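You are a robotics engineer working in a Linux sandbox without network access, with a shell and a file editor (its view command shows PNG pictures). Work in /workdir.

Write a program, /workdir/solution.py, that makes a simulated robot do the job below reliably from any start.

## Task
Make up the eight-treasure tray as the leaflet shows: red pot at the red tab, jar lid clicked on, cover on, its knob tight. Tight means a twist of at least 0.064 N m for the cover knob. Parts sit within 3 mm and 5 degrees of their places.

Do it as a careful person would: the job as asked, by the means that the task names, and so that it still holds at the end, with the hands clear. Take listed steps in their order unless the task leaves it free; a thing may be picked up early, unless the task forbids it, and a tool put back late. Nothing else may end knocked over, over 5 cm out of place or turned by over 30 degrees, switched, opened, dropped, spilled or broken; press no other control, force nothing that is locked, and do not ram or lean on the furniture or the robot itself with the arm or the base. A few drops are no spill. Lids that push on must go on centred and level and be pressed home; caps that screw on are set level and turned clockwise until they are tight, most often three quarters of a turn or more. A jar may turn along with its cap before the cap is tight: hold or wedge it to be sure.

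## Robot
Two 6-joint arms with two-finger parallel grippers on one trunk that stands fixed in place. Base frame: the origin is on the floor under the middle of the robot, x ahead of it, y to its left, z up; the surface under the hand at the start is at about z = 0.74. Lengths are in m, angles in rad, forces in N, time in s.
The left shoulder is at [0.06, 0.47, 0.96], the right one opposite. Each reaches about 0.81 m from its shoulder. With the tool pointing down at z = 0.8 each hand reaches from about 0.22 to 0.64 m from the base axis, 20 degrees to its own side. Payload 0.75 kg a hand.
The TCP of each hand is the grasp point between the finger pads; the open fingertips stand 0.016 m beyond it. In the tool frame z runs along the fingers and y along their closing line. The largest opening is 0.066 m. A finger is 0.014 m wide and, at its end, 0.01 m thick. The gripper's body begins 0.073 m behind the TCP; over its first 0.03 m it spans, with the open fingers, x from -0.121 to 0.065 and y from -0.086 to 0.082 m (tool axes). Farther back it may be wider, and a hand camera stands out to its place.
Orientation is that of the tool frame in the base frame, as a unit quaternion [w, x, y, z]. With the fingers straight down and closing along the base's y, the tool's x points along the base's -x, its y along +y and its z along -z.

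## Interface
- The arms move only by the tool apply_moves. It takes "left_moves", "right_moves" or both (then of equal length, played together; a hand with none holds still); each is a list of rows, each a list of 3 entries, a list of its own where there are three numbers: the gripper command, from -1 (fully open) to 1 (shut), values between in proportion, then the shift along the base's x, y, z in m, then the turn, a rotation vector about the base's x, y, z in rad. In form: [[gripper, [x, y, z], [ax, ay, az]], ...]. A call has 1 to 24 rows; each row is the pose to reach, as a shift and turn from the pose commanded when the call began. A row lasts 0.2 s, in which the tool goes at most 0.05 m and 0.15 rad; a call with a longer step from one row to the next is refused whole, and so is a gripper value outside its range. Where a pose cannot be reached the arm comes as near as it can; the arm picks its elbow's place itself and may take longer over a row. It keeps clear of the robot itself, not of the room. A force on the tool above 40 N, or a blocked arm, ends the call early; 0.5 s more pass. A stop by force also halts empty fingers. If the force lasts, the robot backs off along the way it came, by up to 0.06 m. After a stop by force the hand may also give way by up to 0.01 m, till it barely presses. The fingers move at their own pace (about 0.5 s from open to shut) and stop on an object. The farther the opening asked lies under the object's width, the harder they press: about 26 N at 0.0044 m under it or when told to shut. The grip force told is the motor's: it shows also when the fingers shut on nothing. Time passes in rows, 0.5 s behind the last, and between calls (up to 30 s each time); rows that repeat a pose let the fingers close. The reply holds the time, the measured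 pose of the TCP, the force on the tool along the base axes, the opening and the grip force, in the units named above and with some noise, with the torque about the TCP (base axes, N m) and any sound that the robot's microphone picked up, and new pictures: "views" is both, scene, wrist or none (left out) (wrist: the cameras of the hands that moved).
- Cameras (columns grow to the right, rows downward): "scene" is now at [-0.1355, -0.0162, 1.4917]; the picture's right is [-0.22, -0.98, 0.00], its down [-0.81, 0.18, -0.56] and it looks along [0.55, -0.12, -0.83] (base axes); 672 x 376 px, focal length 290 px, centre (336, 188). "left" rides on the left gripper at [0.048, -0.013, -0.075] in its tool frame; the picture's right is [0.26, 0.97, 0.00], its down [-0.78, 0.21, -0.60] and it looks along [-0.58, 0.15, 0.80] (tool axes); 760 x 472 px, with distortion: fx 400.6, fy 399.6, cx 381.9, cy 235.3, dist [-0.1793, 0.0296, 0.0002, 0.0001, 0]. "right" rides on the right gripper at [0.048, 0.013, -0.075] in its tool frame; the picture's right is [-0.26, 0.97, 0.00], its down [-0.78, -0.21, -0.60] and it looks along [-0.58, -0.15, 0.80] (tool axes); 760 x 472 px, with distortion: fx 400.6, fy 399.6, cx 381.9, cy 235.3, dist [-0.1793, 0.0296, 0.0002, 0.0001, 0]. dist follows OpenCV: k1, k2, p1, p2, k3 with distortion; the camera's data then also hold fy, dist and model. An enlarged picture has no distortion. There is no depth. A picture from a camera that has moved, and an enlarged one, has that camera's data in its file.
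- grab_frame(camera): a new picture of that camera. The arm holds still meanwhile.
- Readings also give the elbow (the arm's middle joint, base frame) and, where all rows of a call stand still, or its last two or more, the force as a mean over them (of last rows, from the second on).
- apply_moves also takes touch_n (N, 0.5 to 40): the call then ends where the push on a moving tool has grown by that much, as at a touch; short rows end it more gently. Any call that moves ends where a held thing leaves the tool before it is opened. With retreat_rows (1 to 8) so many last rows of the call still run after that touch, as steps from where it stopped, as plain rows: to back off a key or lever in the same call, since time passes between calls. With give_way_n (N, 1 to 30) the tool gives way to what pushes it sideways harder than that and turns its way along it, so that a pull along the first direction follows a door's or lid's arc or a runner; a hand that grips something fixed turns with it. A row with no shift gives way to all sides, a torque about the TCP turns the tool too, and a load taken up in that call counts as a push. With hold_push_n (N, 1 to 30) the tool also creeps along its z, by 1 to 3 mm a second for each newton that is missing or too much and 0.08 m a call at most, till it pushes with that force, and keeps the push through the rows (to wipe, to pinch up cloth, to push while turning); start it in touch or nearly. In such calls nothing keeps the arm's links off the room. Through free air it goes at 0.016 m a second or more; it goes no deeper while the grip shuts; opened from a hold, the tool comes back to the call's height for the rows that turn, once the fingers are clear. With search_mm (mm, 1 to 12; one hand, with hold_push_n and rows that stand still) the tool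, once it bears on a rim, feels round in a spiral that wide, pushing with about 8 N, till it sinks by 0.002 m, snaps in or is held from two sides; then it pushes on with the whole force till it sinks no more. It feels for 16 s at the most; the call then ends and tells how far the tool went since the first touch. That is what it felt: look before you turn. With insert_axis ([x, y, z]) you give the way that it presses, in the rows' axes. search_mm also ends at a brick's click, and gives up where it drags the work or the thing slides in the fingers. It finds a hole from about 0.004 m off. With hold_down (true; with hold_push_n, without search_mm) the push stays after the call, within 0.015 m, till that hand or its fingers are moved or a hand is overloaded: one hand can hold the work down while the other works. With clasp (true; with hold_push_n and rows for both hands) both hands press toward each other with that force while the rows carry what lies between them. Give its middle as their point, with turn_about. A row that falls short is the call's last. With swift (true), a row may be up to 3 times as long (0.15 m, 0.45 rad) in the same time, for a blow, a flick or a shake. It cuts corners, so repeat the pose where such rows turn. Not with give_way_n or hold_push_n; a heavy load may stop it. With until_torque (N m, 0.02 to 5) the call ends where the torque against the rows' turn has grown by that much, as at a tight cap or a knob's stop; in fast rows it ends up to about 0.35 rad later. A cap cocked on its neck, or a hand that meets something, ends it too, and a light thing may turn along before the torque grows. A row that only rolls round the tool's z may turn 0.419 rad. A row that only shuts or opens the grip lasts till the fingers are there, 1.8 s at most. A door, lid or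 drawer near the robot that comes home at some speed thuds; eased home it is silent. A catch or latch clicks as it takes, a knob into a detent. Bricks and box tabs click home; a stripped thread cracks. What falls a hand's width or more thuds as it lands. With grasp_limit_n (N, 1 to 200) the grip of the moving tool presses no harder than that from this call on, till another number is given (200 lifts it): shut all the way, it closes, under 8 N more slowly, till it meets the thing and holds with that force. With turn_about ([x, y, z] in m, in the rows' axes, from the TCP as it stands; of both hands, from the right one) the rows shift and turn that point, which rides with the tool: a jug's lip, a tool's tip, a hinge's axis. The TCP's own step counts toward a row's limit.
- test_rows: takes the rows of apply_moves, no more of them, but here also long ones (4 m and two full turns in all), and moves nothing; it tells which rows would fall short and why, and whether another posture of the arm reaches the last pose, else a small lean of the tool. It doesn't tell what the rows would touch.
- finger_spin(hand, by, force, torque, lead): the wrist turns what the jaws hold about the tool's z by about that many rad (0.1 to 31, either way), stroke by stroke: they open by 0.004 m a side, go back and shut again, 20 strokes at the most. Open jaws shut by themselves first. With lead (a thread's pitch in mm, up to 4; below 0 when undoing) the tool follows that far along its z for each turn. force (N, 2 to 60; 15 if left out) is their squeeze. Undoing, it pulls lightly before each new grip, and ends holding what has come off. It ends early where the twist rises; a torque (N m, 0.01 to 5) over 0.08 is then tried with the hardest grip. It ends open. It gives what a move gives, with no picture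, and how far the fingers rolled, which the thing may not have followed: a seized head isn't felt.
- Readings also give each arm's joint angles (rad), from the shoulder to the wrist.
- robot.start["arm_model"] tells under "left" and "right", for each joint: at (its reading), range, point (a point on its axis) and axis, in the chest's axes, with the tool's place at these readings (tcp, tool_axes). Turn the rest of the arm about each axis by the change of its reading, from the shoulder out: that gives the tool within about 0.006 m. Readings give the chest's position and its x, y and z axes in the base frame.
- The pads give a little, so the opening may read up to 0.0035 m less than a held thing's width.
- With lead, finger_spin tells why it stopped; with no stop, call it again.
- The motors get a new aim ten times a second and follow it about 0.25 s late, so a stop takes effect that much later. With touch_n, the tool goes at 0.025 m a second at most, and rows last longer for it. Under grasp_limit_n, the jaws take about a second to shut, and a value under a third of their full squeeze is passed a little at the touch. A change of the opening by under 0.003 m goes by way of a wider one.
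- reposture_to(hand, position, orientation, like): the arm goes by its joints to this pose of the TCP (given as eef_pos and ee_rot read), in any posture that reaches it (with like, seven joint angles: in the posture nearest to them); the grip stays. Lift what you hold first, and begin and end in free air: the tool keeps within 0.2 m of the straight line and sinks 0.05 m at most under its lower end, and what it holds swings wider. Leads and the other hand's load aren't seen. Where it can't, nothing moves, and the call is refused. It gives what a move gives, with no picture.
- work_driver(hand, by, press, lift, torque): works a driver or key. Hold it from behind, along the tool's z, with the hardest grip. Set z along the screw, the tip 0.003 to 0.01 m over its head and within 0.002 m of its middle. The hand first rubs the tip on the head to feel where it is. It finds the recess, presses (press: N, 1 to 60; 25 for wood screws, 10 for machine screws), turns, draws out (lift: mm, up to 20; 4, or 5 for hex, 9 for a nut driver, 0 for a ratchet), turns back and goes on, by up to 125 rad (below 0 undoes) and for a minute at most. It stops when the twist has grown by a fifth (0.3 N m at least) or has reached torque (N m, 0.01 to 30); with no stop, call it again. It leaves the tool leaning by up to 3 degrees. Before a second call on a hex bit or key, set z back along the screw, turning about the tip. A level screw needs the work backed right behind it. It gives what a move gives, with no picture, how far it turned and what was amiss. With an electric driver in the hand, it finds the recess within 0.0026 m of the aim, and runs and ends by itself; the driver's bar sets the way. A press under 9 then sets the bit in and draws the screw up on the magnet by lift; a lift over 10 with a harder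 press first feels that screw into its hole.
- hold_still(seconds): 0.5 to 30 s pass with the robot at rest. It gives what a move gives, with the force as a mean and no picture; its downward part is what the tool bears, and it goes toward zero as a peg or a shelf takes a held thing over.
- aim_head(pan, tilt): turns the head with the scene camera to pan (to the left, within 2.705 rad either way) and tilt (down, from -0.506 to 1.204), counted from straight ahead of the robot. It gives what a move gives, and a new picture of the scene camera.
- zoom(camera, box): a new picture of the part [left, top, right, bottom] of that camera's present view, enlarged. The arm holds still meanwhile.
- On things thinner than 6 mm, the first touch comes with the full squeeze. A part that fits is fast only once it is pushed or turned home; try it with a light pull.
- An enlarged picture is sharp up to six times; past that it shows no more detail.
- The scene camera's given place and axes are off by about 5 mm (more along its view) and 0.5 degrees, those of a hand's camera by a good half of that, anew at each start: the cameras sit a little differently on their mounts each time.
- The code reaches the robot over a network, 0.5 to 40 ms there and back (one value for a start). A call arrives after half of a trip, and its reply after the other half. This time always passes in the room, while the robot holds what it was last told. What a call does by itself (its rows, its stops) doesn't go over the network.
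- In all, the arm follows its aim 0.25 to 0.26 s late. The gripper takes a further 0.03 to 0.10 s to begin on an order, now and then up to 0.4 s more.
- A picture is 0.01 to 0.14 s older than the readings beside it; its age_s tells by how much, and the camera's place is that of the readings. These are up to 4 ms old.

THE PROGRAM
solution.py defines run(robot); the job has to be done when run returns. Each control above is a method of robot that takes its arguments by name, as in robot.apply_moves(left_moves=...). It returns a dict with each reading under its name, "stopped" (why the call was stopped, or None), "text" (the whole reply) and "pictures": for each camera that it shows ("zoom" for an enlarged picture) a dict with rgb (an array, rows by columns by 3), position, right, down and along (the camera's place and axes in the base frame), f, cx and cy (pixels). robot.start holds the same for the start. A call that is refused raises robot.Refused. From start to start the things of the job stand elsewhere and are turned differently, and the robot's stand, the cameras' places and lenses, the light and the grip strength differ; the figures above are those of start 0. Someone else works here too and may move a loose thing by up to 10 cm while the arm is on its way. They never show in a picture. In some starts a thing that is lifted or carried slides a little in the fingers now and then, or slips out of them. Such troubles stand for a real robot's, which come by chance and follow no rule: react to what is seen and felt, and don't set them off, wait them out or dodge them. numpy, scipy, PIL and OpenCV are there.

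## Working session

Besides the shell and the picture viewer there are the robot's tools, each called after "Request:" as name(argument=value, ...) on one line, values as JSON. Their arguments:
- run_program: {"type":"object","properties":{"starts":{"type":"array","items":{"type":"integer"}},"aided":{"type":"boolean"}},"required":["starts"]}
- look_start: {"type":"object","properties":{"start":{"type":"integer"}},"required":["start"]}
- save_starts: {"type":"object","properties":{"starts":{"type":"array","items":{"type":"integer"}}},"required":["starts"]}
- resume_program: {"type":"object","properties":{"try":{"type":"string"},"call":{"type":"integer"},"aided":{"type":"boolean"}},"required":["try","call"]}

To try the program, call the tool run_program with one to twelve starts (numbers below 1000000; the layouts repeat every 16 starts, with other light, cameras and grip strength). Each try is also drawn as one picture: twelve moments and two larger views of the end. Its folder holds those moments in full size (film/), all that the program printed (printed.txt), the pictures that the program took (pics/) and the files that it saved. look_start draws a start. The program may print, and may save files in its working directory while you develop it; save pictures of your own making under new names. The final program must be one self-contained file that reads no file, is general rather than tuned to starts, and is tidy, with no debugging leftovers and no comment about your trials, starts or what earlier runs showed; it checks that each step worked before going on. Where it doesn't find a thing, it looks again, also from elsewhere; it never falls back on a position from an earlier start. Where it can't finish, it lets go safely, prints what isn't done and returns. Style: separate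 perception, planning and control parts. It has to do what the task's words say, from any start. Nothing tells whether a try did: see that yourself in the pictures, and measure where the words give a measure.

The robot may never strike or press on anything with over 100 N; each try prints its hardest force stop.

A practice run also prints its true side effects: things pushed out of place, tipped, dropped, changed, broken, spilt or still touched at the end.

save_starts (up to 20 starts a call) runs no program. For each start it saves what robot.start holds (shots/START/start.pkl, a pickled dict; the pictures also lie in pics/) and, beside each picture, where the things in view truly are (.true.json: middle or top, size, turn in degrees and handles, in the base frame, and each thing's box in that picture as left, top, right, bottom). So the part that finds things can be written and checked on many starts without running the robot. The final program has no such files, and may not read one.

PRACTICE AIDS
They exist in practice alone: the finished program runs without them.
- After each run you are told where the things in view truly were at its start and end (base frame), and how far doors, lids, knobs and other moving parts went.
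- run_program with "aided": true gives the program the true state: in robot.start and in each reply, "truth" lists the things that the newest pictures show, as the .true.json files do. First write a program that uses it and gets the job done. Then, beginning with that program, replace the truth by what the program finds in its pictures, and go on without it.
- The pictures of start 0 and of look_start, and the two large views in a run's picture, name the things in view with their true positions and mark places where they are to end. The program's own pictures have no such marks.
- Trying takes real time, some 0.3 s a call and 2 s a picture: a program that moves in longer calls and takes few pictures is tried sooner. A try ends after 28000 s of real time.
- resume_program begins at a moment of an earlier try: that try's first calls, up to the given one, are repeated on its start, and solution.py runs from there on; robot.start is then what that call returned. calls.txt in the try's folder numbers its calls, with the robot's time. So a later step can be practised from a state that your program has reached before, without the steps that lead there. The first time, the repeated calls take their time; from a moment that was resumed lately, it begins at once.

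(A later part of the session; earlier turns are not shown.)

```bash
cd /workdir; cat src/40_arm.py src/50_skills.py
```

```text
# ======================================================================================================
# Control: the link to the robot, and its arms
# ======================================================================================================

class Link:
    """The robot and its newest readings."""

    def __init__(self, robot):
        self.robot, self.readings, self.sounds = robot, dict(robot.start), []

    def call(self, control, **arguments):
        try:
            reply = getattr(self.robot, control)(**arguments)
        except self.robot.Refused as refusal:
            raise Trouble(f"the robot refused {control}: {refusal}") from refusal
        self.readings.update(reply)
        self.sounds += [line[len("heard:"):].strip() for line in reply["text"].splitlines() if line.startswith("heard:")]
        return reply


class Arm:
    """One arm. Its soft joints sag and stick, so each command leads the joint angles that are wanted.

    `tool` is the true pose of the tool, `aim` the pose last commanded, `load` the thing in the hand and `hold` that
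    thing's pose in the tool frame.
    """

    STIFFNESS = np.array([43.0, 265, 227, 18, 37, 10])  # N m / rad
    BREAKAWAY = np.array([0.001, 0.0015, 0.002, 0.002, 0.002, 0.002])  # a shorter way gets only a part of the lead

    def __init__(self, link, side):
        self.link, self.side, self.sign = link, side, 1 if side == "left" else -1
        self.chain = Chain(side, link.readings)
        self.calibration = Calibration(self.chain)
        self.aim = self.chain.pose(self.joints)
        self.mount = inverse(self.aim) @ camera_pose(link.readings["pictures"][side])
        self.rest = self.chain.solve(pose_of([0.3, 0.56 * self.sign, 1.03], rot_z(0.36 * self.sign) @ DOWN))
        self.wanted_gap, self.bias = WIDEST_GAP, np.zeros(6)
        self.load = self.hold = None

    def reading(self, name):
        return self.link.readings[f"{self.side}_{name}"]

    @property
    def joints(self):
        """The joint angles, with the digits that their readings lack taken from the position of the tool."""
        joints = self.chain.from_reading(self.reading("joint angles"))
        jacobian = self.chain.jacobian(joints)[:3]
        miss = self.reading("eef_pos") - self.chain.pose(joints)[:3, 3]
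        return joints + jacobian.T @ np.linalg.solve(jacobian @ jacobian.T + 0.02 * np.eye(3), miss)

    @property
    def tool(self):
        return self.calibration.true_pose(self.joints)

    @property
    def gap(self):
        return max(0.0, self.reading("finger_gap"))

    @property
    def holding(self):
        return self.load is not None and self.gap > 0.002

    def lead(self, joints, senses, force):
        """How far the command must lie beyond the joints for them to get there, moving in these senses."""
        points, axes, pose = self.chain.links(joints)
        outreach = length((points[3] - points[0])[:2]) - 0.45
        levers = axes @ np.cross(pose[:3, 2], -UP)
        sag = np.array([0, -0.0193 - 0.045 * outreach, -0.0082, -0.019 * levers[3], -0.0095 * levers[4], 0])
        friction = np.array([0.0053, 0.0127 + 0.02 * outreach, 0.0088, 0.0024, 0.0036, 0.0056])
        return sag + senses * friction + np.cross(axes, pose[:3, 3] - points) @ force / self.STIFFNESS

    def command(self, poses, **options):
        """Sends poses as rows, adding rows where a step would be too long."""
        rows, grip = [self.aim], float(np.clip(1 - 2 * self.wanted_gap / WIDEST_GAP, -1, 1))
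        for pose in poses:
            start, step = rows[-1], twist_between(rows[-1], pose)
            count = int(max(length(step[:3]) / 0.048, length(step[3:]) / 0.145)) + 1
            rows += [twisted(start, step * (k + 1) / count, start[:3, 3]) for k in range(count)]
        for first in range(1, len(rows), 24):
            twists = [twist_between(self.aim, pose) for pose in rows[first:first + 24]]
            moves = {f"{self.side}_moves": [[grip, twist[:3].tolist(), twist[3:].tolist()] for twist in twists]}
            reply = self.link.call("apply_moves", views="none", **moves, **options)
            self.aim = rows[first:first + 24][-1]
            if reply["stopped"]:
                self.aim = self.chain.pose(self.joints + self.lead(self.joints, 0, np.zeros(3)))
                raise Trouble(f"the {self.side} arm was stopped: {reply['stopped']}")

    def follow(self, path, speed, force=np.zeros(3), free=True):
        """Moves along a path of joint angles, easing in and out. In free air it learns from what is left of the way."""
        path = np.vstack([self.joints, self.chain.within_reach(path)])
        places = np.array([self.chain.pose(joints)[:3, 3] for joints in path])
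        steps = np.maximum(np.linalg.norm(np.diff(places, axis=0), axis=1), 0.25 * np.abs(np.diff(path, axis=0)).max(axis=1))
        way = np.r_[0, np.cumsum(steps + 1e-9)]
        count = int(way[-1] / (0.2 * speed)) + 2
        shares = np.linspace(0, 1, count + 1)[1:]
        marks = way[-1] * (shares - 0.1 * np.sin(2 * np.pi * shares))
        previous, senses, poses = path[0], np.zeros(6), []
        for joints in np.stack([np.interp(marks, way, angles) for angles in path.T], axis=1):
            previous, senses = joints, np.clip(senses + (joints - previous) / self.BREAKAWAY, -1, 1)
            pose = self.chain.pose(joints + self.lead(joints, senses, force))
            poses.append(twisted(pose, self.bias, pose[:3, 3]))
        self.command(poses)
        if free:
            left = self.chain.jacobian(path[-1]) @ ((path[-1] - self.joints) * (np.abs(senses) > 0.99))
            self.bias += 0.4 * left / max(1.0, length(left[:3]) / 0.008, length(left[3:]) / 0.03)

    def go(self, pose, speed=0.04, **options):
        """Moves the tool straight to a true pose."""
        start, step = self.tool, twist_between(self.tool, pose)
        line = np.array([twisted(start, share * step, start[:3, 3]) for share in np.linspace(0, 1, 9)[1:]])
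        self.follow(self.calibration.joints_for(line), speed, **options)

    def miss(self, pose):
        """How far the tool is from a pose, sideways; height and turn count less."""
        step = twist_between(self.tool, pose)
        return length(step * [1, 1, 0.4, 0.04, 0.04, 0.04])

    def settle(self, pose, tolerance=0.001, tries=4):
        for _ in range(tries):
            if self.miss(pose) < tolerance:
                break
            self.go(pose)

    def swing_to(self, joints):
        """Goes to a posture by the robot's own planning, after which the commanded pose is known."""
        pose = self.chain.pose(joints)
        x, y, z, w = Rotation.from_matrix(pose[:3, :3]).as_quat()
        self.link.call("reposture_to", hand=self.side, position=pose[:3, 3].tolist(), orientation=[w, x, y, z],
                       like=self.chain.as_reading(joints).tolist())
        self.aim, self.bias = pose, np.zeros(6)

    def twist(self):
        """The clockwise twist that the wrist bears, its own friction included, as a mean over some readings."""
        torques = [self.link.call("hold_still", seconds=0.5)[f"{self.side}_torque"] for _ in range(5)]
        return -np.mean(torques, axis=0) @ self.tool[:3, 2]

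    def set_gap(self, gap, **options):
        self.wanted_gap = gap
        self.command([self.aim] * 2, **options)


# ======================================================================================================
# Control: skills
# ======================================================================================================

class Hands:
    """Moves the arms about, grips things and sets them down, always by what the hand's camera shows."""

    LIGHT_GRIP, FIRM_GRIP = 10, 19  # N
    TIGHT_TWIST = 0.11  # N m; well over what is asked, as the reading is coarse
    SHORT_TURN = 6 * DEG

    def __init__(self, kit, arms, eyes, planner):
        self.kit, self.arms, self.eyes, self.planner = kit, arms, eyes, planner
        self.working = None

    def travel(self, arm, pose):
        if self.working is not arm:
            self.park()
            self.working = arm
        for run_of_joints in self.planner.path(arm, pose):
            arm.follow(run_of_joints, 0.12 if arm.load else 0.22)

    def park(self):
        if self.working:
            self.travel(self.working, self.working.calibration.true_pose(self.working.rest))
            self.working = None

    def learn_mount(self, arm):
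        """Turns the resting hand about until its camera has seen the fingertips well."""
        pictures = []
        for roll in (0.6, -0.6, 1.2, -1.2, 0.0):
            pictures.append(self.eyes.picture_from(arm))
            mount, share = self.eyes.find_mount(arm, pictures)
            if share > 0.88:
                break
            arm.swing_to(arm.rest + [0, 0, 0, 0, -0.3, roll])
        if share > 0.6:
            arm.mount = mount

    def look_over(self, arm, x, y):
        """Looks down on the table with a hand's camera, by which the arm also learns where it is."""
        self.travel(arm, pose_of([x, y, TABLE_Z + 0.2], DOWN))
        self.eyes.look(arm)

    def sight(self, arm, thing, glance=False):
        """Looks at a thing that may have moved a little, and makes sure that nothing round it has been put elsewhere."""
        amiss = self.eyes.look(arm, thing, with_head=thing.askew or thing.placed and not glance)
        if glance or amiss:
            self.check_round(arm, thing.pose)
        if thing.placed:
            thing.placed = thing not in amiss and self.kit.sits(thing)
            if not thing.placed:
                raise Trouble(f"the {thing.name} does not sit in its place")
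            self.kit.seat(thing)
        elif self.eyes.mistook(thing):
            raise Changed(f"the {thing.name} is turned another way than it seemed")
        if thing in amiss:
            raise Trouble(f"the {thing.name} is not where it should be")
        if thing.askew and self.kit.sits(thing):
            self.kit.seat(thing)
            raise Changed(f"the {thing.name} has settled into its place")

    def check_round(self, arm, pose):
        for thing in self.eyes.glance(pose[:3, 3], arm.load):
            raise Changed(f"the {thing.name} has been moved")

    def reach(self, leg):
        """Brings the open fingers round a thing's handle."""
        arm, thing = leg.arm, leg.thing
        arm.wanted_gap = leg.gap
        self.travel(arm, self.planner.viewpoint(arm, thing.pose @ leg.grip))
        self.sight(arm, thing, glance=True)
        arm.go(leg.hover(thing.pose @ leg.grip, 0.004), 0.06)
        self.sight(arm, thing)
        arm.settle(leg.hover(thing.pose @ leg.grip), 0.0012)
        arm.go(thing.pose @ leg.grip, 0.03)
        self.close_in(leg)

    def close_in(self, leg):
        leg.arm.settle(leg.thing.pose @ leg.grip, 0.0012, 2)
        if leg.arm.miss(leg.thing.pose @ leg.grip) > 0.0035:
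            raise Trouble(f"the fingers did not get round the {leg.thing.name}")

    def grip(self, leg, squeeze=200):
        arm, thing = leg.arm, leg.thing
        arm.set_gap(0.0, grasp_limit_n=squeeze)
        if not max(0.001, leg.width - 0.004) < arm.gap < leg.width + 0.003:
            raise Trouble(f"the fingers shut to {arm.gap * 1000:.1f} mm on the {thing.name}")

    def take(self, leg):
        arm, thing = leg.arm, leg.thing
        self.reach(leg)
        self.grip(leg)
        gripped = inverse(arm.tool) @ thing.pose @ leg.grip
        squared_up = np.r_[0, -carry(gripped, PAD)[1], 0, np.cross(gripped[:3, 1], [0, 1, 0])]
        arm.load, arm.hold = thing, twisted(gripped, squared_up, carry(gripped, PAD)) @ inverse(leg.grip)
        self.eyes.look(arm)

    def let_go(self, leg):
        """Opens the fingers, draws them back and looks where the thing has come to rest."""
        arm, thing = leg.arm, leg.thing
        held, goal, arm.load = arm.tool @ arm.hold, self.goal_of(leg), None
        arm.set_gap(leg.gap)
        self.kit.put(thing, turned(pose_of([*held[:2, 3], goal[2, 3]], goal[:3, :3]), yaw_of(held @ inverse(goal))))
        thing.placed = leg.spot is None
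        self.draw_back(leg)

    def draw_back(self, leg):
        arm, tool = leg.arm, leg.arm.tool
        arm.go(leg.hover(tool, 0.002), 0.04)
        arm.go(self.planner.viewpoint(arm, tool), 0.08)
        self.sight(arm, leg.thing)

    def goal_of(self, leg):
        return turned(self.kit.place_of(leg.thing), leg.turn) if leg.spot is None else leg.spot

    def over(self, leg, height, offset=(0, 0, 0)):
        """The tool's pose that holds the load at a height over its goal, with an offset along the load's axes."""
        return raised(self.goal_of(leg), height) @ pose_of(offset) @ inverse(leg.arm.hold)

    def height_of(self, leg):
        return leg.arm.tool[2, 3] - self.over(leg, 0)[2, 3]

    def carry_over(self, leg, height):
        """Lifts the load and carries it to a height over its goal."""
        leg.arm.go(raised(leg.arm.tool, 0.015), 0.04)
        self.travel(leg.arm, self.over(leg, height))
        self.sight_load(leg)

    def sight_load(self, leg):
        """Looks how the load sits in the fingers, and makes sure that its goal is as it was."""
        arm, tray = leg.arm, self.kit.tray
        if not arm.holding:
            raise Trouble(f"the {leg.thing.name} has slipped out of the fingers")
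        if leg.spot is not None:
            self.eyes.look(arm)
            self.check_round(arm, leg.spot)
        elif amiss := set(self.eyes.look(arm, tray, with_head=True)) & {leg.thing, tray}:
            self.check_round(arm, tray.pose)
            raise Trouble(f"the {amiss.pop().name} is not where it should be")

    def move_to_spot(self, leg):
        self.take(leg)
        self.put_down(leg)

    def put_down(self, leg):
        self.carry_over(leg, 0.06)
        if self.lower_till_it_bears(leg) > 0.025:
            self.planner.give_up(leg.spot)
            raise Trouble(f"something is in the way of the {leg.thing.name}")
        self.let_go(leg)

    def lower_till_it_bears(self, leg):
        """Lowers the load in short steps, and gives the height over its goal at which it stops."""
        for height in np.arange(-0.002, self.height_of(leg) - 0.004, 0.006)[::-1]:
            before = self.height_of(leg)
            leg.arm.go(self.over(leg, height), 0.03, free=False)
            if self.height_of(leg) > max(before - 0.002, height + 0.004):
                break
        return self.height_of(leg)

    def move_into_tray(self, leg):
        self.take(leg)
        self.carry_over(leg, leg.thing.depth + 0.022)
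        self.lower_in(leg)
        self.let_go(leg)
        self.planner.troubles.clear()

    def lower_in(self, leg):
        """Lowers the load into its place. Where it does not go down it is lifted again."""
        for _ in range(3):
            leg.arm.go(self.over(leg, leg.thing.depth + 0.008))
            self.sight_load(leg)
            if self.feel_onto_stud(leg) if leg.thing is self.kit.knob else self.slide_in(leg):
                return
        raise Trouble(f"the {leg.thing.name} does not go down into its place")

    def feel_onto_stud(self, leg):
        """Sets the knob down on the stud's end, in one place after another, until it sinks over it."""
        arm, highest = leg.arm, 0.0
        for offset in np.vstack([np.zeros((2, 3)), ring(0.0012, 0, 5), ring(0.0023, 0, 8)]):
            arm.settle(self.over(leg, 0.007, offset), 0.0007)
            arm.go(self.over(leg, -0.0015, offset), 0.015, free=False)
            highest = max(highest, self.height_of(leg))
            if self.height_of(leg) < np.clip(highest - 0.002, 0.001, 0.002):
                return True
            arm.go(self.over(leg, 0.008, offset), free=False)
        return False

    def slide_in(self, leg):
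        """Lowers the load all the way, if it goes; a pot keeps inward until it is past the tray's lip."""
        depth, inward = leg.thing.depth, np.array([0.002, 0, 0]) * (leg.thing in self.kit.pots)
        leg.arm.settle(self.over(leg, depth + 0.005, inward), 0.0008)
        return self.ease_down(leg, max(0, depth - 0.008), 0.75 * inward) and self.ease_down(leg, -0.002, 0.2 * inward)

    def ease_down(self, leg, height, offset):
        """Lowers the load to a height, and works it round a little if it catches on an edge. Tells whether it got there."""
        arm, goal = leg.arm, self.over(leg, height, offset)
        arm.go(goal, 0.02, free=False)
        if self.height_of(leg) > height + 0.005:
            circle = [self.over(leg, self.height_of(leg) - 0.004, offset + aside) for aside in ring(0.002, 0, 8)]
            arm.follow(arm.calibration.joints_for(np.array(circle + [goal])), 0.008, free=False)
        return self.height_of(leg) < height + 0.006

    def drag_tray(self, leg):
        self.take(leg)
        for _ in range(3):
            leg.arm.go(leg.spot @ inverse(leg.arm.hold), 0.02, free=False)
        self.let_go(leg)

    def press_lid(self, leg):
        """Presses the middle of the lid with the shut fingertips, harder and harder, until it is heard to snap."""
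        arm, lid, sounds = leg.arm, leg.thing, self.eyes.link.sounds
        arm.wanted_gap = 0.012
        self.travel(arm, raised(lid.pose @ leg.grip, 0.012))
        self.sight(arm, lid)
        arm.settle(raised(lid.pose @ leg.grip, 0.005), 0.0012)
        arm.go(raised(lid.pose @ leg.grip, -0.002), 0.02, free=False)
        touch = arm.tool
        for force in range(6, 31, 4):
            if "snap" not in sounds:
                arm.go(touch, force=-force * UP, free=False)
        arm.go(raised(touch, 0.02), 0.04, free=False)
        if "snap" not in sounds:
            raise Trouble("the jar lid does not click")

    def turn(self, leg, angle, speed, force=0.0, pull=np.zeros(3)):
        """Turns the hand clockwise about the upright through the thing that it is to grip, following the thread and
        shifting by `pull`."""
        arm, start = leg.arm, leg.arm.tool
        middle, way = carry(start, inverse(leg.grip)[:3, 3]), np.r_[pull - THREAD_PITCH * angle / (2 * np.pi) * UP, -angle * UP]
        arc = [twisted(start, share * way, middle) for share in np.linspace(0, 1, 31)]
        arm.follow(arm.calibration.joints_for(np.array(arc)), speed, -force * UP, free=False)

    def turn_back(self, leg):
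        """Opens the fingers and brings them round the knob to the beginning of a stroke."""
        arm, knob = leg.arm, leg.thing
        arm.set_gap(leg.gap)
        angle = (yaw_of(knob.pose @ leg.grip @ inverse(arm.tool)) + 0.5) % (2 * np.pi) - 0.5
        arc = [turned(knob.pose, -turn) @ leg.grip for turn in np.linspace(angle, 0, 31)]
        arm.follow(arm.calibration.joints_for(np.array(arc)), 0.2)
        self.sight(arm, knob)
        self.close_in(leg)

    def run_down(self, leg, swing):
        """Runs the knob down its stud, with a grip so light that the fingers slip once it is seated. Should the tray
        creep, the strokes lead it back."""
        turns_left, home = 2 * THREAD_LENGTH / THREAD_PITCH, self.kit.tray.pose[:3, 3]
        while turns_left > 0:
            self.grip(leg, self.LIGHT_GRIP)
            self.turn(leg, swing, 0.12, force=1.5, pull=np.clip(0.3 * (home - self.kit.tray.pose[:3, 3]), -0.003, 0.003))
            self.turn_back(leg)
            if self.kit.knob_travel() > THREAD_LENGTH - 1.5 * THREAD_PITCH:
                turns_left = min(turns_left, 1.5)
            turns_left -= swing / (2 * np.pi)
        if self.kit.knob_travel() < THREAD_LENGTH - 2 * THREAD_PITCH:
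            raise Trouble("the cover knob does not run down its stud")

    def twists(self, leg, swing):
        """Turns the hand in short steps, and gives the twist in the wrist after each."""
        for _ in range(round(swing / self.SHORT_TURN)):
            self.turn(leg, self.SHORT_TURN, 0.05, force=1.5 * (leg.arm.wanted_gap == 0))
            yield leg.arm.twist()

    def tighten(self, leg, swing):
        """Turns the knob with a firm grip until the wrist feels it tight, in two grips running. The grip stays light
        enough to slip before the tray turns along."""
        friction, felt = np.mean(list(self.twists(leg, 3 * self.SHORT_TURN))), 0
        for squeeze in np.linspace(self.FIRM_GRIP, 1.5 * self.FIRM_GRIP, 12):
            self.turn_back(leg)
            if felt == 2:
                return
            self.grip(leg, squeeze)
            felt = felt + 1 if any(twist - friction > self.TIGHT_TWIST for twist in self.twists(leg, min(swing, 60 * DEG))) else 0
        raise Trouble("the cover knob does not get tight")

    def screw_on(self, leg, swing):
        self.reach(leg)
        if self.kit.knob_travel() < THREAD_LENGTH - THREAD_PITCH:
            self.run_down(leg, swing)
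        self.tighten(leg, swing)
        self.draw_back(leg)

    def get_clear(self):
        """After a trouble: puts down what the working hand still holds, lets go and parks the arm."""
        arm = self.working
        if arm is None:
            return
        self.planner.troubles.append(arm.tool)
        if arm.load and not arm.holding:
            arm.load.pose = None
        if not arm.holding or arm.load is self.kit.tray:
            arm.load = None
            arm.set_gap(min(WIDEST_GAP, arm.gap + 0.016))
        arm.go(raised(arm.tool, max(0.0, TABLE_Z + 0.13 - arm.tool[2, 3])), 0.06, free=False)
        arm.swing_to(arm.chain.within_reach(arm.joints))
        if arm.load:
            self.put_down(self.planner.refuge(arm))
        self.park()

    def unload(self):
        """The last resort: lowers what the working hand holds right where it is, and lets go when it bears."""
        arm = self.working
        if arm and arm.load:
            held = arm.tool @ arm.hold
            leg = Leg(arm.load, arm, inverse(arm.hold), arm.gap, shifted(held, (TABLE_Z - held[2, 3]) * UP))
            with contextlib.suppress(Trouble):
                self.lower_till_it_bears(leg)
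            arm.load, leg.thing.pose = None, None
            arm.set_gap(leg.gap)
```

```bash
cd /workdir; cat dev/hooks.py dev/rp.py dev/st.py dev/sf.py dev/geo2.py dev/mk.sh; ls runs | tail -30; du -sh runs; df -h /workdir | tail -1
```

```text
# ---- development only ----
import pickle, time
np.set_printoptions(precision=1, suppress=True, linewidth=220)
_N = [0]
_LOG = open('dev.txt', 'w')
def say(*a):
    print(*a, file=_LOG, flush=True)
def mm(v): return np.round(np.asarray(v) * 1e3, 1)
def show(T): return '%s %s' % (mm(T[:3, 3] - TABLE_Z * UP), np.round(vector_of(T[:3, :3]) / DEG, 1))
def draw(view, fit, scale=1):
    im = np.clip(view.image * 190, 0, 255).astype(np.uint8)[..., ::-1].copy()
    im[view.blind > 0] = im[view.blind > 0] * 0.7 + [60, 0, 0]
    for s in fit.sightings:
        if s.view is not view: continue
        px, _ = s.in_picture(); m, w = s.misses(2.0); ok = (abs(m) < 1.3) & (w > 0.15)
        for u, o in zip(px, ok):
            cv2.circle(im, tuple(np.round(u * 16).astype(int)), 14, (0, 255, 0) if o else (255, 0, 255), -1, cv2.LINE_AA, 4)
    return im
_NAMES = {'tray': 'lacquer tray', 'cover': 'tray cover'}
def true_of(link, thing):
    for t in link.readings.get('truth') or []:
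        if t['name'] == _NAMES.get(thing.name, thing.name.replace(' pot', ' snack pot')): return t
Eyes.hand_view = property(lambda self: self.last_views[0])
_look = Eyes.look
_PICS = []
def look(self, arm, *doubtful, with_head=False):
    before = arm.tool; t0 = time.process_time()
    state = dict(poses=[t.pose for t in self.kit.things], placed=[t.placed for t in self.kit.things], side=arm.side, shoulder=arm.chain.shoulder, joints=arm.joints, gap=arm.gap,
                 cal=(arm.calibration.state.copy(), arm.calibration.covariance.copy(), arm.calibration.last_joints), mount=arm.mount, hold=arm.hold,
                 load=arm.load and arm.load.name, doubtful=[t.name for t in doubtful])
    head = (self.head.pose, self.head.doubt, {k: (v if k != 'rgb' else v.shape) for k, v in self.head_picture.items()}); _PICS.clear()
    amiss = _look(self, arm, *doubtful, with_head=with_head); _N[0] += 1
    enc = lambda p: {k: (v if k != 'rgb' else cv2.imencode('.png', v)[1]) for k, v in p.items()}
    if with_head: state.update(head=head, zoom=enc(_PICS[-1][0]['zoom']))
    state.update(picture=enc(_PICS[-1 - with_head][0][arm.side]), white=self.hand_view.white, truth=_PICS[-1][1],
                 after=[t.pose for t in self.kit.things], camera=self.hand_view.camera.pose)
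    pickle.dump(state, open('look%03d.pkl' % _N[0], 'wb'))
    cv2.imwrite('look%03d.jpg' % _N[0], np.vstack([np.pad(draw(v, self.fit), ((0, 0), (0, 760 - v.size[0]), (0, 0))) for v in self.fit.views]))
    d = twist_between(before, arm.tool)
    say('  look%03d t=%.0f %s corr' % (_N[0], self.link.readings['time_s'], arm.side), mm(d[:3]), np.round(d[3:] / DEG, 1), 'sd', mm(np.sqrt(np.diag(self.hand_view.camera.covariance))[:3]),
        ' '.join('%s:%d/%d' % (t.name.replace('seed ', '').replace('jar ', '').replace('cover ', '')[:3], self.fit.support(t)[0], self.fit.expected(t)) for t in self.kit.found() if self.fit.expected(t) > 10),
        'AMISS %s' % [t.name for t in amiss] if amiss else '', '%.1fs' % (time.process_time() - t0))
    return amiss
Eyes.look = look
def tsay(link, *things):
    for th in things:
        t = true_of(link, th)
        say('     ', th.name, 'est', show(th.pose) if th.pose is not None else None, 'true', t and (t['centre'], t['yaw'], t['tilt'], t['foot_top_z']))
_call = Link.call
def call(self, control, **a):
    r = _call(self, control, **a); _N.append(0)
    if control == 'grab_frame' and (g := np.mean(r['pictures'][a['camera']]['rgb'].min(axis=2) >= 250)) > 0.05: say('    glare %.2f' % g)
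    if control in ('zoom', 'grab_frame'): _PICS.append((r['pictures'], r.get('truth')))
    extra = [l for l in r['text'].split('\n') if not l.startswith(('time_s', 'left_', 'right_', 'chest', 'head pan', 'left joints', 'right joints', 'taken')) and l.strip()]
    if (extra and control != 'zoom') or r.get('stopped'): say('  call', len(_N) - 1, control, r.get('stopped'), extra)
    return r
Link.call = call
def traced(cls, name):
    f = getattr(cls, name)
    def g(self, *a, **k):
        leg = a[0] if a and isinstance(a[0], Leg) else None
        say('[%d] %s' % (len(_N) - 1, name), '%s %s lean %.0f %s' % (leg.thing.name, leg.arm.side, np.arcsin(leg.grip[2, 0]) / -DEG, '' if leg.spot is None else show(leg.spot)) if leg and name in ('reach',) else '')
        r = f(self, *a, **k)
        if leg and name in ('take', 'let_go', 'lower_in'):
            say('   ', name, 'done gap %.1f' % (leg.arm.gap * 1e3), 'F', leg.arm.reading('contact_force'), 'h %.1f' % (self.height_of(leg) * 1e3) if name == 'lower_in' else 'rel ' + show(raised(inverse(self.goal_of(leg)) @ leg.thing.pose, TABLE_Z)) if name == 'let_go' else ''); tsay(self.eyes.link, leg.thing)
        return r
    setattr(cls, name, g)
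for _n in ('reach', 'take', 'let_go', 'lower_in', 'press_lid', 'run_down', 'tighten', 'get_clear'): traced(Hands, _n)
_settle = Arm.settle
def settle(self, pose, *a, **k):
    n = len(_N); m = self.miss(pose); _settle(self, pose, *a, **k); say('    settle %.1f -> %s in %d' % (m * 1e3, mm(twist_between(self.tool, pose)), len(_N) - n))
Arm.settle = settle
_JOB = []
_ji = Job.__init__
def ji(self, robot): _ji(self, robot); _JOB.append(self)
Job.__init__ = ji
def save_state(H):
    st = dict(things=[(t.pose, t.placed) for t in H.kit.things], foreign=H.eyes.foreign, bench=np.packbits(H.planner.bench), head=(H.eyes.head.pose, H.eyes.head.doubt, {k: (v if k != 'rgb' else v.shape) for k, v in H.eyes.head_picture.items()}),
              arms=[{k: v for k, v in vars(a).items() if k not in ('link', 'load', 'chain', 'calibration')} | dict(cal={k: v for k, v in vars(a.calibration).items() if k != 'chain'}, load=a.load and a.load.name) for a in H.arms],
              readings={k: v for k, v in H.eyes.link.readings.items() if k not in ('pictures', 'truth')}, working=H.working and H.working.side, sounds=H.eyes.link.sounds, shifted=_JOB[-1].tray_shifted, settled=_JOB[-1].tray_settled)
    pickle.dump(st, open('state%d.pkl' % (len(_N) - 1), 'wb'))
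def load_state(robot, blob):
    import base64, zlib
    st = pickle.loads(zlib.decompress(base64.b64decode(blob)))
    link = Link(robot); link.readings = st['readings'] | link.readings; kit = Kit(); eyes = Eyes(link, kit); eyes.foreign = st['foreign']
    eyes.head = Body(st['head'][0], doubt=st['head'][1]); eyes.head_picture = st['head'][2] | dict(rgb=np.full(st['head'][2]['rgb'], 128, np.uint8))
    for t, (p, pl) in zip(kit.things, st['things']): t.pose, t.placed = p, pl
    arms = []
    for d in st['arms']:
        a = Arm.__new__(Arm); vars(a).update(d); a.link = link; a.chain = Chain(a.side, link.readings); a.calibration = Calibration(a.chain); vars(a.calibration).update(d['cal'])
        a.load = next((t for t in kit.things if t.name == d['load']), None); arms.append(a)
    pl = Planner(kit, arms, eyes); pl.bench = np.unpackbits(st['bench'])[:pl.bench.size].reshape(pl.bench.shape)
    H = Hands(kit, arms, eyes, pl); H.working = next((a for a in arms if a.side == st['working']), None); link.sounds = st.get('sounds', [])
    _N.extend([0] * RESUME_AT)
    job = Job.__new__(Job); job.link, job.kit, job.eyes, job.arms, job.planner, job.hands = link, kit, eyes, arms, pl, H
    job.ready = True; job.failures = collections.Counter(); job.knob_tight = False; job.tray_shifted = st.get('shifted', np.zeros(3)); job.tray_settled = st.get('settled', kit.tray.pose[:3, 3])
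    _JOB.append(job)
    return job
_reach = Hands.reach
def reach(self, leg): save_state(self); _reach(self, leg)
Hands.reach = reach
_MOVES = []
_follow = Arm.follow
def follow(self, path, speed, force=np.zeros(3), free=True):
    rec = dict(side=self.side, q0=self.joints, aim0=self.chain.solve(self.aim), path=np.array(path), speed=speed, force=force, free=free, bias=self.bias.copy(), load=self.load and self.load.name, call=len(_N), shoulder=self.chain.shoulder)
    _follow(self, path, speed, force, free)
    rec.update(q1=self.joints, aim1=self.chain.solve(self.aim), F=self.reading('contact_force'), T=self.reading('torque')); _MOVES.append(rec)
    if np.any(force): say('     push', -force[2], self.reading('contact_force'), mm(self.tool[:3, 3]))
    if not free and self.load and self.load.name == 'cover knob' and speed == 0.015: say('     hop h %.1f' % (_JOB[-1].hands.height_of(Leg(self.load, self, None, 0.01)) * 1e3), mm((self.tool @ self.hold - _JOB[-1].kit.place_of(self.load))[:3, 3]), self.reading('contact_force'))
    if len(_MOVES) % 10 == 0: pickle.dump(_MOVES, open('moves.pkl', 'wb'))
Arm.follow = follow
_glance = Eyes.glance
def glance(self, middle, load=None):
    t0 = time.process_time(); moved = _glance(self, middle, load); say('  glance', [t.name for t in moved], '%.1fs' % (time.process_time() - t0)); tsay(self.link, *moved); return moved
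Eyes.glance = glance
_twist = Arm.twist
def twist(self):
    t = _twist(self); say('    twist %.3f gap %.1f grasp %.1f' % (t, self.gap * 1e3, self.reading('grasp_force'))); return t
Arm.twist = twist
_tb = Hands.turn_back
def tb(self, leg):
    _tb(self, leg); k, c, t = (true_of(self.eyes.link, x) for x in (self.kit.knob, self.kit.cover, self.kit.tray))
    say('    stroke: travel %.1f' % (self.kit.knob_travel() * 1e3), k and (k['centre'], k['yaw'], k['foot_top_z'][0]), c and (c['yaw'], c['tilt']), t and (t['centre'], t['yaw']))
Hands.turn_back = tb
_st = Planner.strokes
def strokes(self, knob):
    leg, swing = _st(self, knob); say('strokes', leg.arm.side, 'swing %.0f' % (swing / DEG)); return leg, swing
Planner.strokes = strokes
_sv = Eyes.survey
def survey(self):
    before = [t.pose for t in self.kit.things]; t0 = time.process_time(); _sv(self); say('[%d] survey %.1fs' % (len(_N) - 1, time.process_time() - t0))
    if any(b is not None for b in before): tsay(self.link, *[t for t, b in zip(self.kit.things, before) if b is None or t.pose is None or length((b - t.pose)[:3, 3]) > 0.005])
Eyes.survey = survey
_fd = Eyes.find
def find(self, things, views):
    t0 = time.process_time(); s = _fd(self, things, views)
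    if things: say('  find', len(views), ['%s %.2f %s' % (t.name, v, t.pose is not None and show(t.pose)) for t, v in s.items() if len(s) < 5 or v < 0.8], '%.1fs' % (time.process_time() - t0))
    return s
Eyes.find = find
_print = print
def print(*a, **k):
    _print(*a, **k)
    if 'file' not in k: say('PRINT', len(_N) - 1, *a)
"""replay saved looks: rp.py run_dir [numbers]"""
exec(open('/workdir/dev/geo2.py').read())
import types,time,re
_NAMES = {'tray': 'lacquer tray', 'cover': 'tray cover'}
def mm(v): return np.round(np.asarray(v)*1e3,1)
Eyes.hand_view = property(lambda self: self.last_views[0])
class FakeArm:
    tool=property(lambda s:s.calibration.true_pose(s.joints))
def replay(path,head=True):
    st=pickle.load(open(path,'rb')); p=dict(st['picture']); p['rgb']=cv2.imdecode(p['rgb'],1)
    s=int(re.search(r'start(\d+)',path).group(1))%16
    start=pickle.load(open(f'shots/{s}/start.pkl','rb'))
    kit=Kit()
    for t,P,pl in zip(kit.things,st['poses'],st['placed']): t.pose=P; t.placed=pl
    a=FakeArm(); a.side=st['side']; a.joints=st['joints']; a.gap=st['gap']; a.mount=st['mount']; a.hold=st['hold']
    a.chain=Chain(a.side,start)
    if 'shoulder' in st: a.chain.shoulder=st['shoulder']
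    a.calibration=Calibration(a.chain); a.calibration.state,a.calibration.covariance,a.calibration.last_joints=[x.copy() for x in st['cal']]
    by={t.name:t for t in kit.things}; a.load=by.get(st['load'])
    pics={a.side:p}; eyes=Eyes(types.SimpleNamespace(call=lambda *x,**k:{'pictures':pics}),kit)
    if 'zoom' in st:
        pics['zoom']=dict(st['zoom'],rgb=cv2.imdecode(st['zoom']['rgb'],1)); eyes.head=Body(st['head'][0],doubt=st['head'][1]); eyes.head_picture=dict(st['head'][2],rgb=np.full(st['head'][2]['rgb'],128,np.uint8))
    before=a.tool; t0=time.time()
    amiss=eyes.look(a,*[by[n] for n in st['doubtful']],with_head='zoom' in st and head)
    truth={t['name']:t for t in st['truth'] or []}
    tr={t:truth.get(_NAMES.get(t.name,t.name.replace(' pot',' snack pot'))) for t in kit.things}
    return types.SimpleNamespace(st=st,kit=kit,arm=a,eyes=eyes,amiss=amiss,corr=twist_between(before,a.tool),dt=time.time()-t0,truth=tr,doubtful=[by[n] for n in st['doubtful']])
def centre(t):
    if t.name=='tray': return t.pose[:3,3]+0.008*t.pose[:3,0]+0.0155*UP
    return carry(t.pose,[0,0,{'seed jar':.0235,'jar lid':.006,'cover':.027,'cover knob':.013}.get(t.name,.0255)])
def line(r):
    f=r.eyes.fit; out='corr %s %s '%(mm(r.corr[:3]),np.round(r.corr[3:]/DEG,1))
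    out+=' '.join('%s:%d/%d'%(t.name.replace('seed ','').replace('jar ','').replace('cover ','')[:3],f.support(t)[0],f.expected(t)) for t in r.kit.found() if f.expected(t)>10)
    L=r.arm.load
    if L and r.kit.tray in r.doubtful and r.truth[L] and r.truth[r.kit.tray]:
        out+=' RELERR %s'%mm((centre(L)-centre(r.kit.tray))-(np.array(r.truth[L]['centre'])-r.truth[r.kit.tray]['centre']))
    return out+(' AMISS %s'%[t.name for t in r.amiss] if r.amiss else '')+' %.1fs'%r.dt
if __name__=='__main__':
    d=sys.argv[1]; ims=[]
    for path in ([f'runs/{d}/look{int(n):03d}.pkl' for n in sys.argv[2:]] or sorted(glob.glob(f'runs/{d}/look*.pkl'))):
        r=replay(path); print(path[-7:-4],r.st['load'] or '-',line(r))
        if sys.argv[2:]: ims.append(draw(r.eyes.hand_view,r.eyes.fit,1,False))
    if ims: tile(ims,'tmp/a.png',2,760,472)
"""load a saved state offline"""
exec(open('/workdir/dev/geo2.py').read())
import types,os,base64,zlib,re,time
_cwd=os.getcwd(); os.chdir('/workdir/tmp'); exec(open('/workdir/dev/hooks.py').read()); os.chdir(_cwd)
np.set_printoptions(precision=2,suppress=True,linewidth=200)
RESUME_AT=0
def state(d,n):
    s=int(re.search(r'start(\d+)',d).group(1))%16
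    start=pickle.load(open(f'/workdir/shots/{s}/start.pkl','rb')); raw=open(f'/workdir/runs/{d}/state{n}.pkl','rb').read()
    start.update(pickle.loads(raw)['readings'])
    return load_state(types.SimpleNamespace(start=start),base64.b64encode(zlib.compress(raw)))
def desc(l): return '%s%s lean %.0f w %.0f'%(l.arm.side[0].upper(),'' if l.spot is None else ' >%s'%show(l.spot),np.arcsin(l.grip[2,0])/-DEG,l.width*1e3)
"""replay saved surveys and plan the righting: sf.py run:n ..."""
exec(open('/workdir/dev/st.py').read())
def resurvey(d,n):
    st=pickle.load(open(f'runs/{d}/survey{n}.pkl','rb'))
    k=max(m for f in glob.glob(f'runs/{d}/state*.pkl') if (m:=int(re.search(r'state(\d+)',f).group(1)))<int(n))
    j=state(d,k); kit,eyes=j.kit,j.eyes
    for t,P,pl in zip(kit.things,st['poses'],st['placed']): t.pose,t.placed=P,pl
    eyes.head=Body(st['head'][0],doubt=st['head'][1]); zooms=[dict(z,rgb=cv2.imdecode(z['rgb'],1)) for z in st['zooms']]; it=iter(zooms+zooms)
    eyes.link.call=lambda *a,**k:{'pictures':{'zoom':next(it)}}; eyes.link.readings['truth']=st['truth']
    t0=time.time(); _sv(eyes); j.dt=time.time()-t0; j.before=st['poses']; j.zooms=zooms
    for a in j.arms: a.load=None
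    return j
def centre(t):
    if t.name=='tray': return t.pose[:3,3]+0.008*t.pose[:3,0]+0.0155*UP
    return carry(t.pose,[0,0,{'seed jar':.0235,'jar lid':.006,'cover':.027,'cover knob':.013}.get(t.name,.0255)])
if __name__=='__main__':
  for a in sys.argv[1:]:
    d,n=a.split(':'); j=resurvey(d,n); link=j.link
    E=np.median([centre(t)-tr['centre'] for t in j.kit.found() if (tr:=true_of(link,t))],axis=0)
    for t,b in zip(j.kit.things,j.before):
        if t.pose is None: _print(a,t.name,'NOT FOUND'); continue
        if b is None or t.askew or length((b-t.pose)[:3,3])>0.005:
            tr=true_of(link,t); _print(a,t.name,'err',tr and mm(centre(t)-E-tr['centre']),'tilt %.0f'%(tilt_of(t.pose)/DEG),'true',tr and (tr['centre'],tr['tilt']),'%.0fs'%j.dt)
            if t.askew:
                t0=time.time()
                for step in range(4):
                    try: l=j.planner.righting(t)
                    except Trouble as e: _print('    ',e); break
                    _print('    ',l.arm.side,'w %.0f'%(l.width*1e3),'tool z',(t.pose@l.grip)[:3,2].round(2),'->',(l.spot@l.grip)[:3,2].round(2),show(l.spot),'%.0fs'%(time.time()-t0)); t.pose=l.spot
                    if not t.askew: break
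import json,glob,pickle,sys
for f in sorted(glob.glob('/workdir/src/*.py')): exec(compile(open(f).read(),f,'exec'))
np.set_printoptions(precision=2,suppress=True,linewidth=200)
def load(path):
    p=json.load(open(path+'.json')); p['rgb']=cv2.imread(path+'.png')[...,::-1].copy(); return p
def campose(p):
    R=np.array([p['right'],p['down'],p['along']]).T
    return pose_of(p['position'],Rotation.from_matrix(R).as_matrix())
def draw(view,fit,scale=2,crop=True):
    im=np.clip(view.image*170,0,255).astype(np.uint8)[...,::-1]
    im=cv2.resize(im,None,fx=scale,fy=scale,interpolation=cv2.INTER_CUBIC)
    allp=[]
    for s in fit.sightings:
        if s.view is not view: continue
        px,_=s.in_picture(); allp.append(px)
        ok=np.ones(len(px),bool)
        if s.offsets is not None:
            m,w=s.misses(2.0); ok=(abs(m)<1.3)&(w>0.15)
        for u,o in zip(px,ok):
            cv2.circle(im,tuple(np.round(((u+0.5)*scale-0.5)*16).astype(int)),20,(0,255,0) if o else (255,0,255),-1,cv2.LINE_AA,4)
    if crop and allp:
        a=np.vstack(allp)*scale; lo=np.maximum(a.min(0)-25,0).astype(int); hi=(a.max(0)+25).astype(int)
        im=im[lo[1]:hi[1],lo[0]:hi[0]]
    return im
def tile(ims,out,cols=2,w=760,h=480):
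    o=[]
    for im in ims:
        k=min(w/im.shape[1],h/im.shape[0]); im=cv2.resize(im,None,fx=k,fy=k,interpolation=cv2.INTER_AREA if k<1 else cv2.INTER_CUBIC)
        t=np.zeros((h,w,3),np.uint8); t[:im.shape[0],:im.shape[1]]=im[:h,:w]; o.append(t)
    while len(o)%cols: o.append(np.zeros_like(o[0]))
    cv2.imwrite(out,np.vstack([np.hstack(o[r:r+cols]) for r in range(0,len(o),cols)]))
from scipy.spatial import cKDTree
def shapefit(fit,make,P,names,bodies,sig=0.002,outer=3):
    """joint GN on shape params + poses of a Fit"""
    P=dict(P); P0=dict(P)
    for it in range(outer):
        for b,a in bodies: b.shape=make(P,*a)
        fit.refine((4,3))
        ns=len(names); size=6*len(fit.free)+ns
        prior=np.r_[np.concatenate([1/np.square(b.doubt) for b in fit.free]),np.full(ns,1/sig**2)]
        N=np.diag(prior); g=-prior*np.r_[fit.twists.ravel(),[P[n]-P0[n] for n in names]]
        alt={}
        for n in names:
            Q=dict(P); Q[n]+=1e-4
            alt[n]={id(b):make(Q,*a) for b,a in bodies}
        for s in fit.sightings:
            m,w=s.misses(1.5); pts,gr=s.gradients(); J=np.zeros((len(m),size))
            for body,sign in ((s.body,1),(s.view.camera,-1)):
                if body in fit.free:
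                    k=fit.free.index(body); J[:,6*k:6*k+6]=sign*np.hstack([gr,np.cross(pts-fit.pivots[k]-fit.twists[k,:3],gr)])
            if id(s.body) in alt[names[0]]:
                eye=carry(inverse(s.body.pose),s.view.eye)
                for j,n in enumerate(names):
                    sh=alt[n][id(s.body)]
                    E=np.concatenate([p.outline(eye) for p in sh.solids+sh.borders if p.paint])
                    key=lambda e:np.hstack([e[:,0],0.004*e[:,2]])
                    dd,i=cKDTree(key(E)).query(key(s.edges))
                    d=E[i,0]-s.edges[:,0]; d-=E[i,1]*np.einsum('nj,nj->n',d,E[i,1])[:,None]
                    d[np.linalg.norm(d,axis=1)>4e-4]=0
                    J[:,size-ns+j]=np.einsum('nj,nj->n',d@s.body.pose[:3,:3].T,gr)/1e-4
            W=J.T*w/1.5**2; N+=W@J; g+=W@m
        C=np.linalg.inv(N); x=C@g
        for j,n in enumerate(names): P[n]+=x[size-ns+j]
        fit.twists+=x[:size-ns].reshape(-1,6)
        for k,b in enumerate(fit.free): b.pose=twisted(fit.origins[k],fit.twists[k],fit.pivots[k])
    print('  '.join('%s=%.2f(%.2f)'%(n,P[n]*1e3,np.sqrt(C[size-ns+j,size-ns+j])*1e3) for j,n in enumerate(names)))
    for b,a in bodies: b.shape=make(P,*a)
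    fit.refine((3,))
    return P
def loadlook(path,after=True):
    st=pickle.load(open(path,'rb')); p=dict(st['picture']); p['rgb']=cv2.imdecode(p['rgb'],1)
    kit=Kit()
    for t,P,pl in zip(kit.things,st['after' if after else 'poses'],st['placed']): t.pose=P; t.placed=pl
    v=View(p,Body(st['camera'],doubt=free_doubt(.003,.02)))
    v.blind=v.silhouette(st['camera']@inverse(st['mount']),finger_shape(round(st['gap'],3)).solids,7)
    return st,kit,v
def crop(v,pts,margin=12,gain=200):
    u=v.project(pts); lo=np.maximum(u.min(0)-margin,0).astype(int); hi=(u.max(0)+margin).astype(int)
    return np.clip(v.image[lo[1]:hi[1],lo[0]:hi[0],::-1]*gain,0,255).astype(np.uint8)
#!/bin/bash
cd /workdir; cat src/*.py "$@" > solution.py; python3 -m py_compile solution.py && echo built
022_start32
022_start34
022_start37
022_start45
023_start48
023_start50
023_start51
023_start53
023_start55
023_start57
024_start55
025_start70
025_start72
025_start74
025_start76
025_start77
025_start78
026_start76
027_start65
027_start68
027_start86
027_start88
027_start91
027_start92
028_start100
028_start56
028_start59
028_start71
028_start73
028_start81
6.0G	runs
/dev/vda        252G  7.5G   74G  10% /
```

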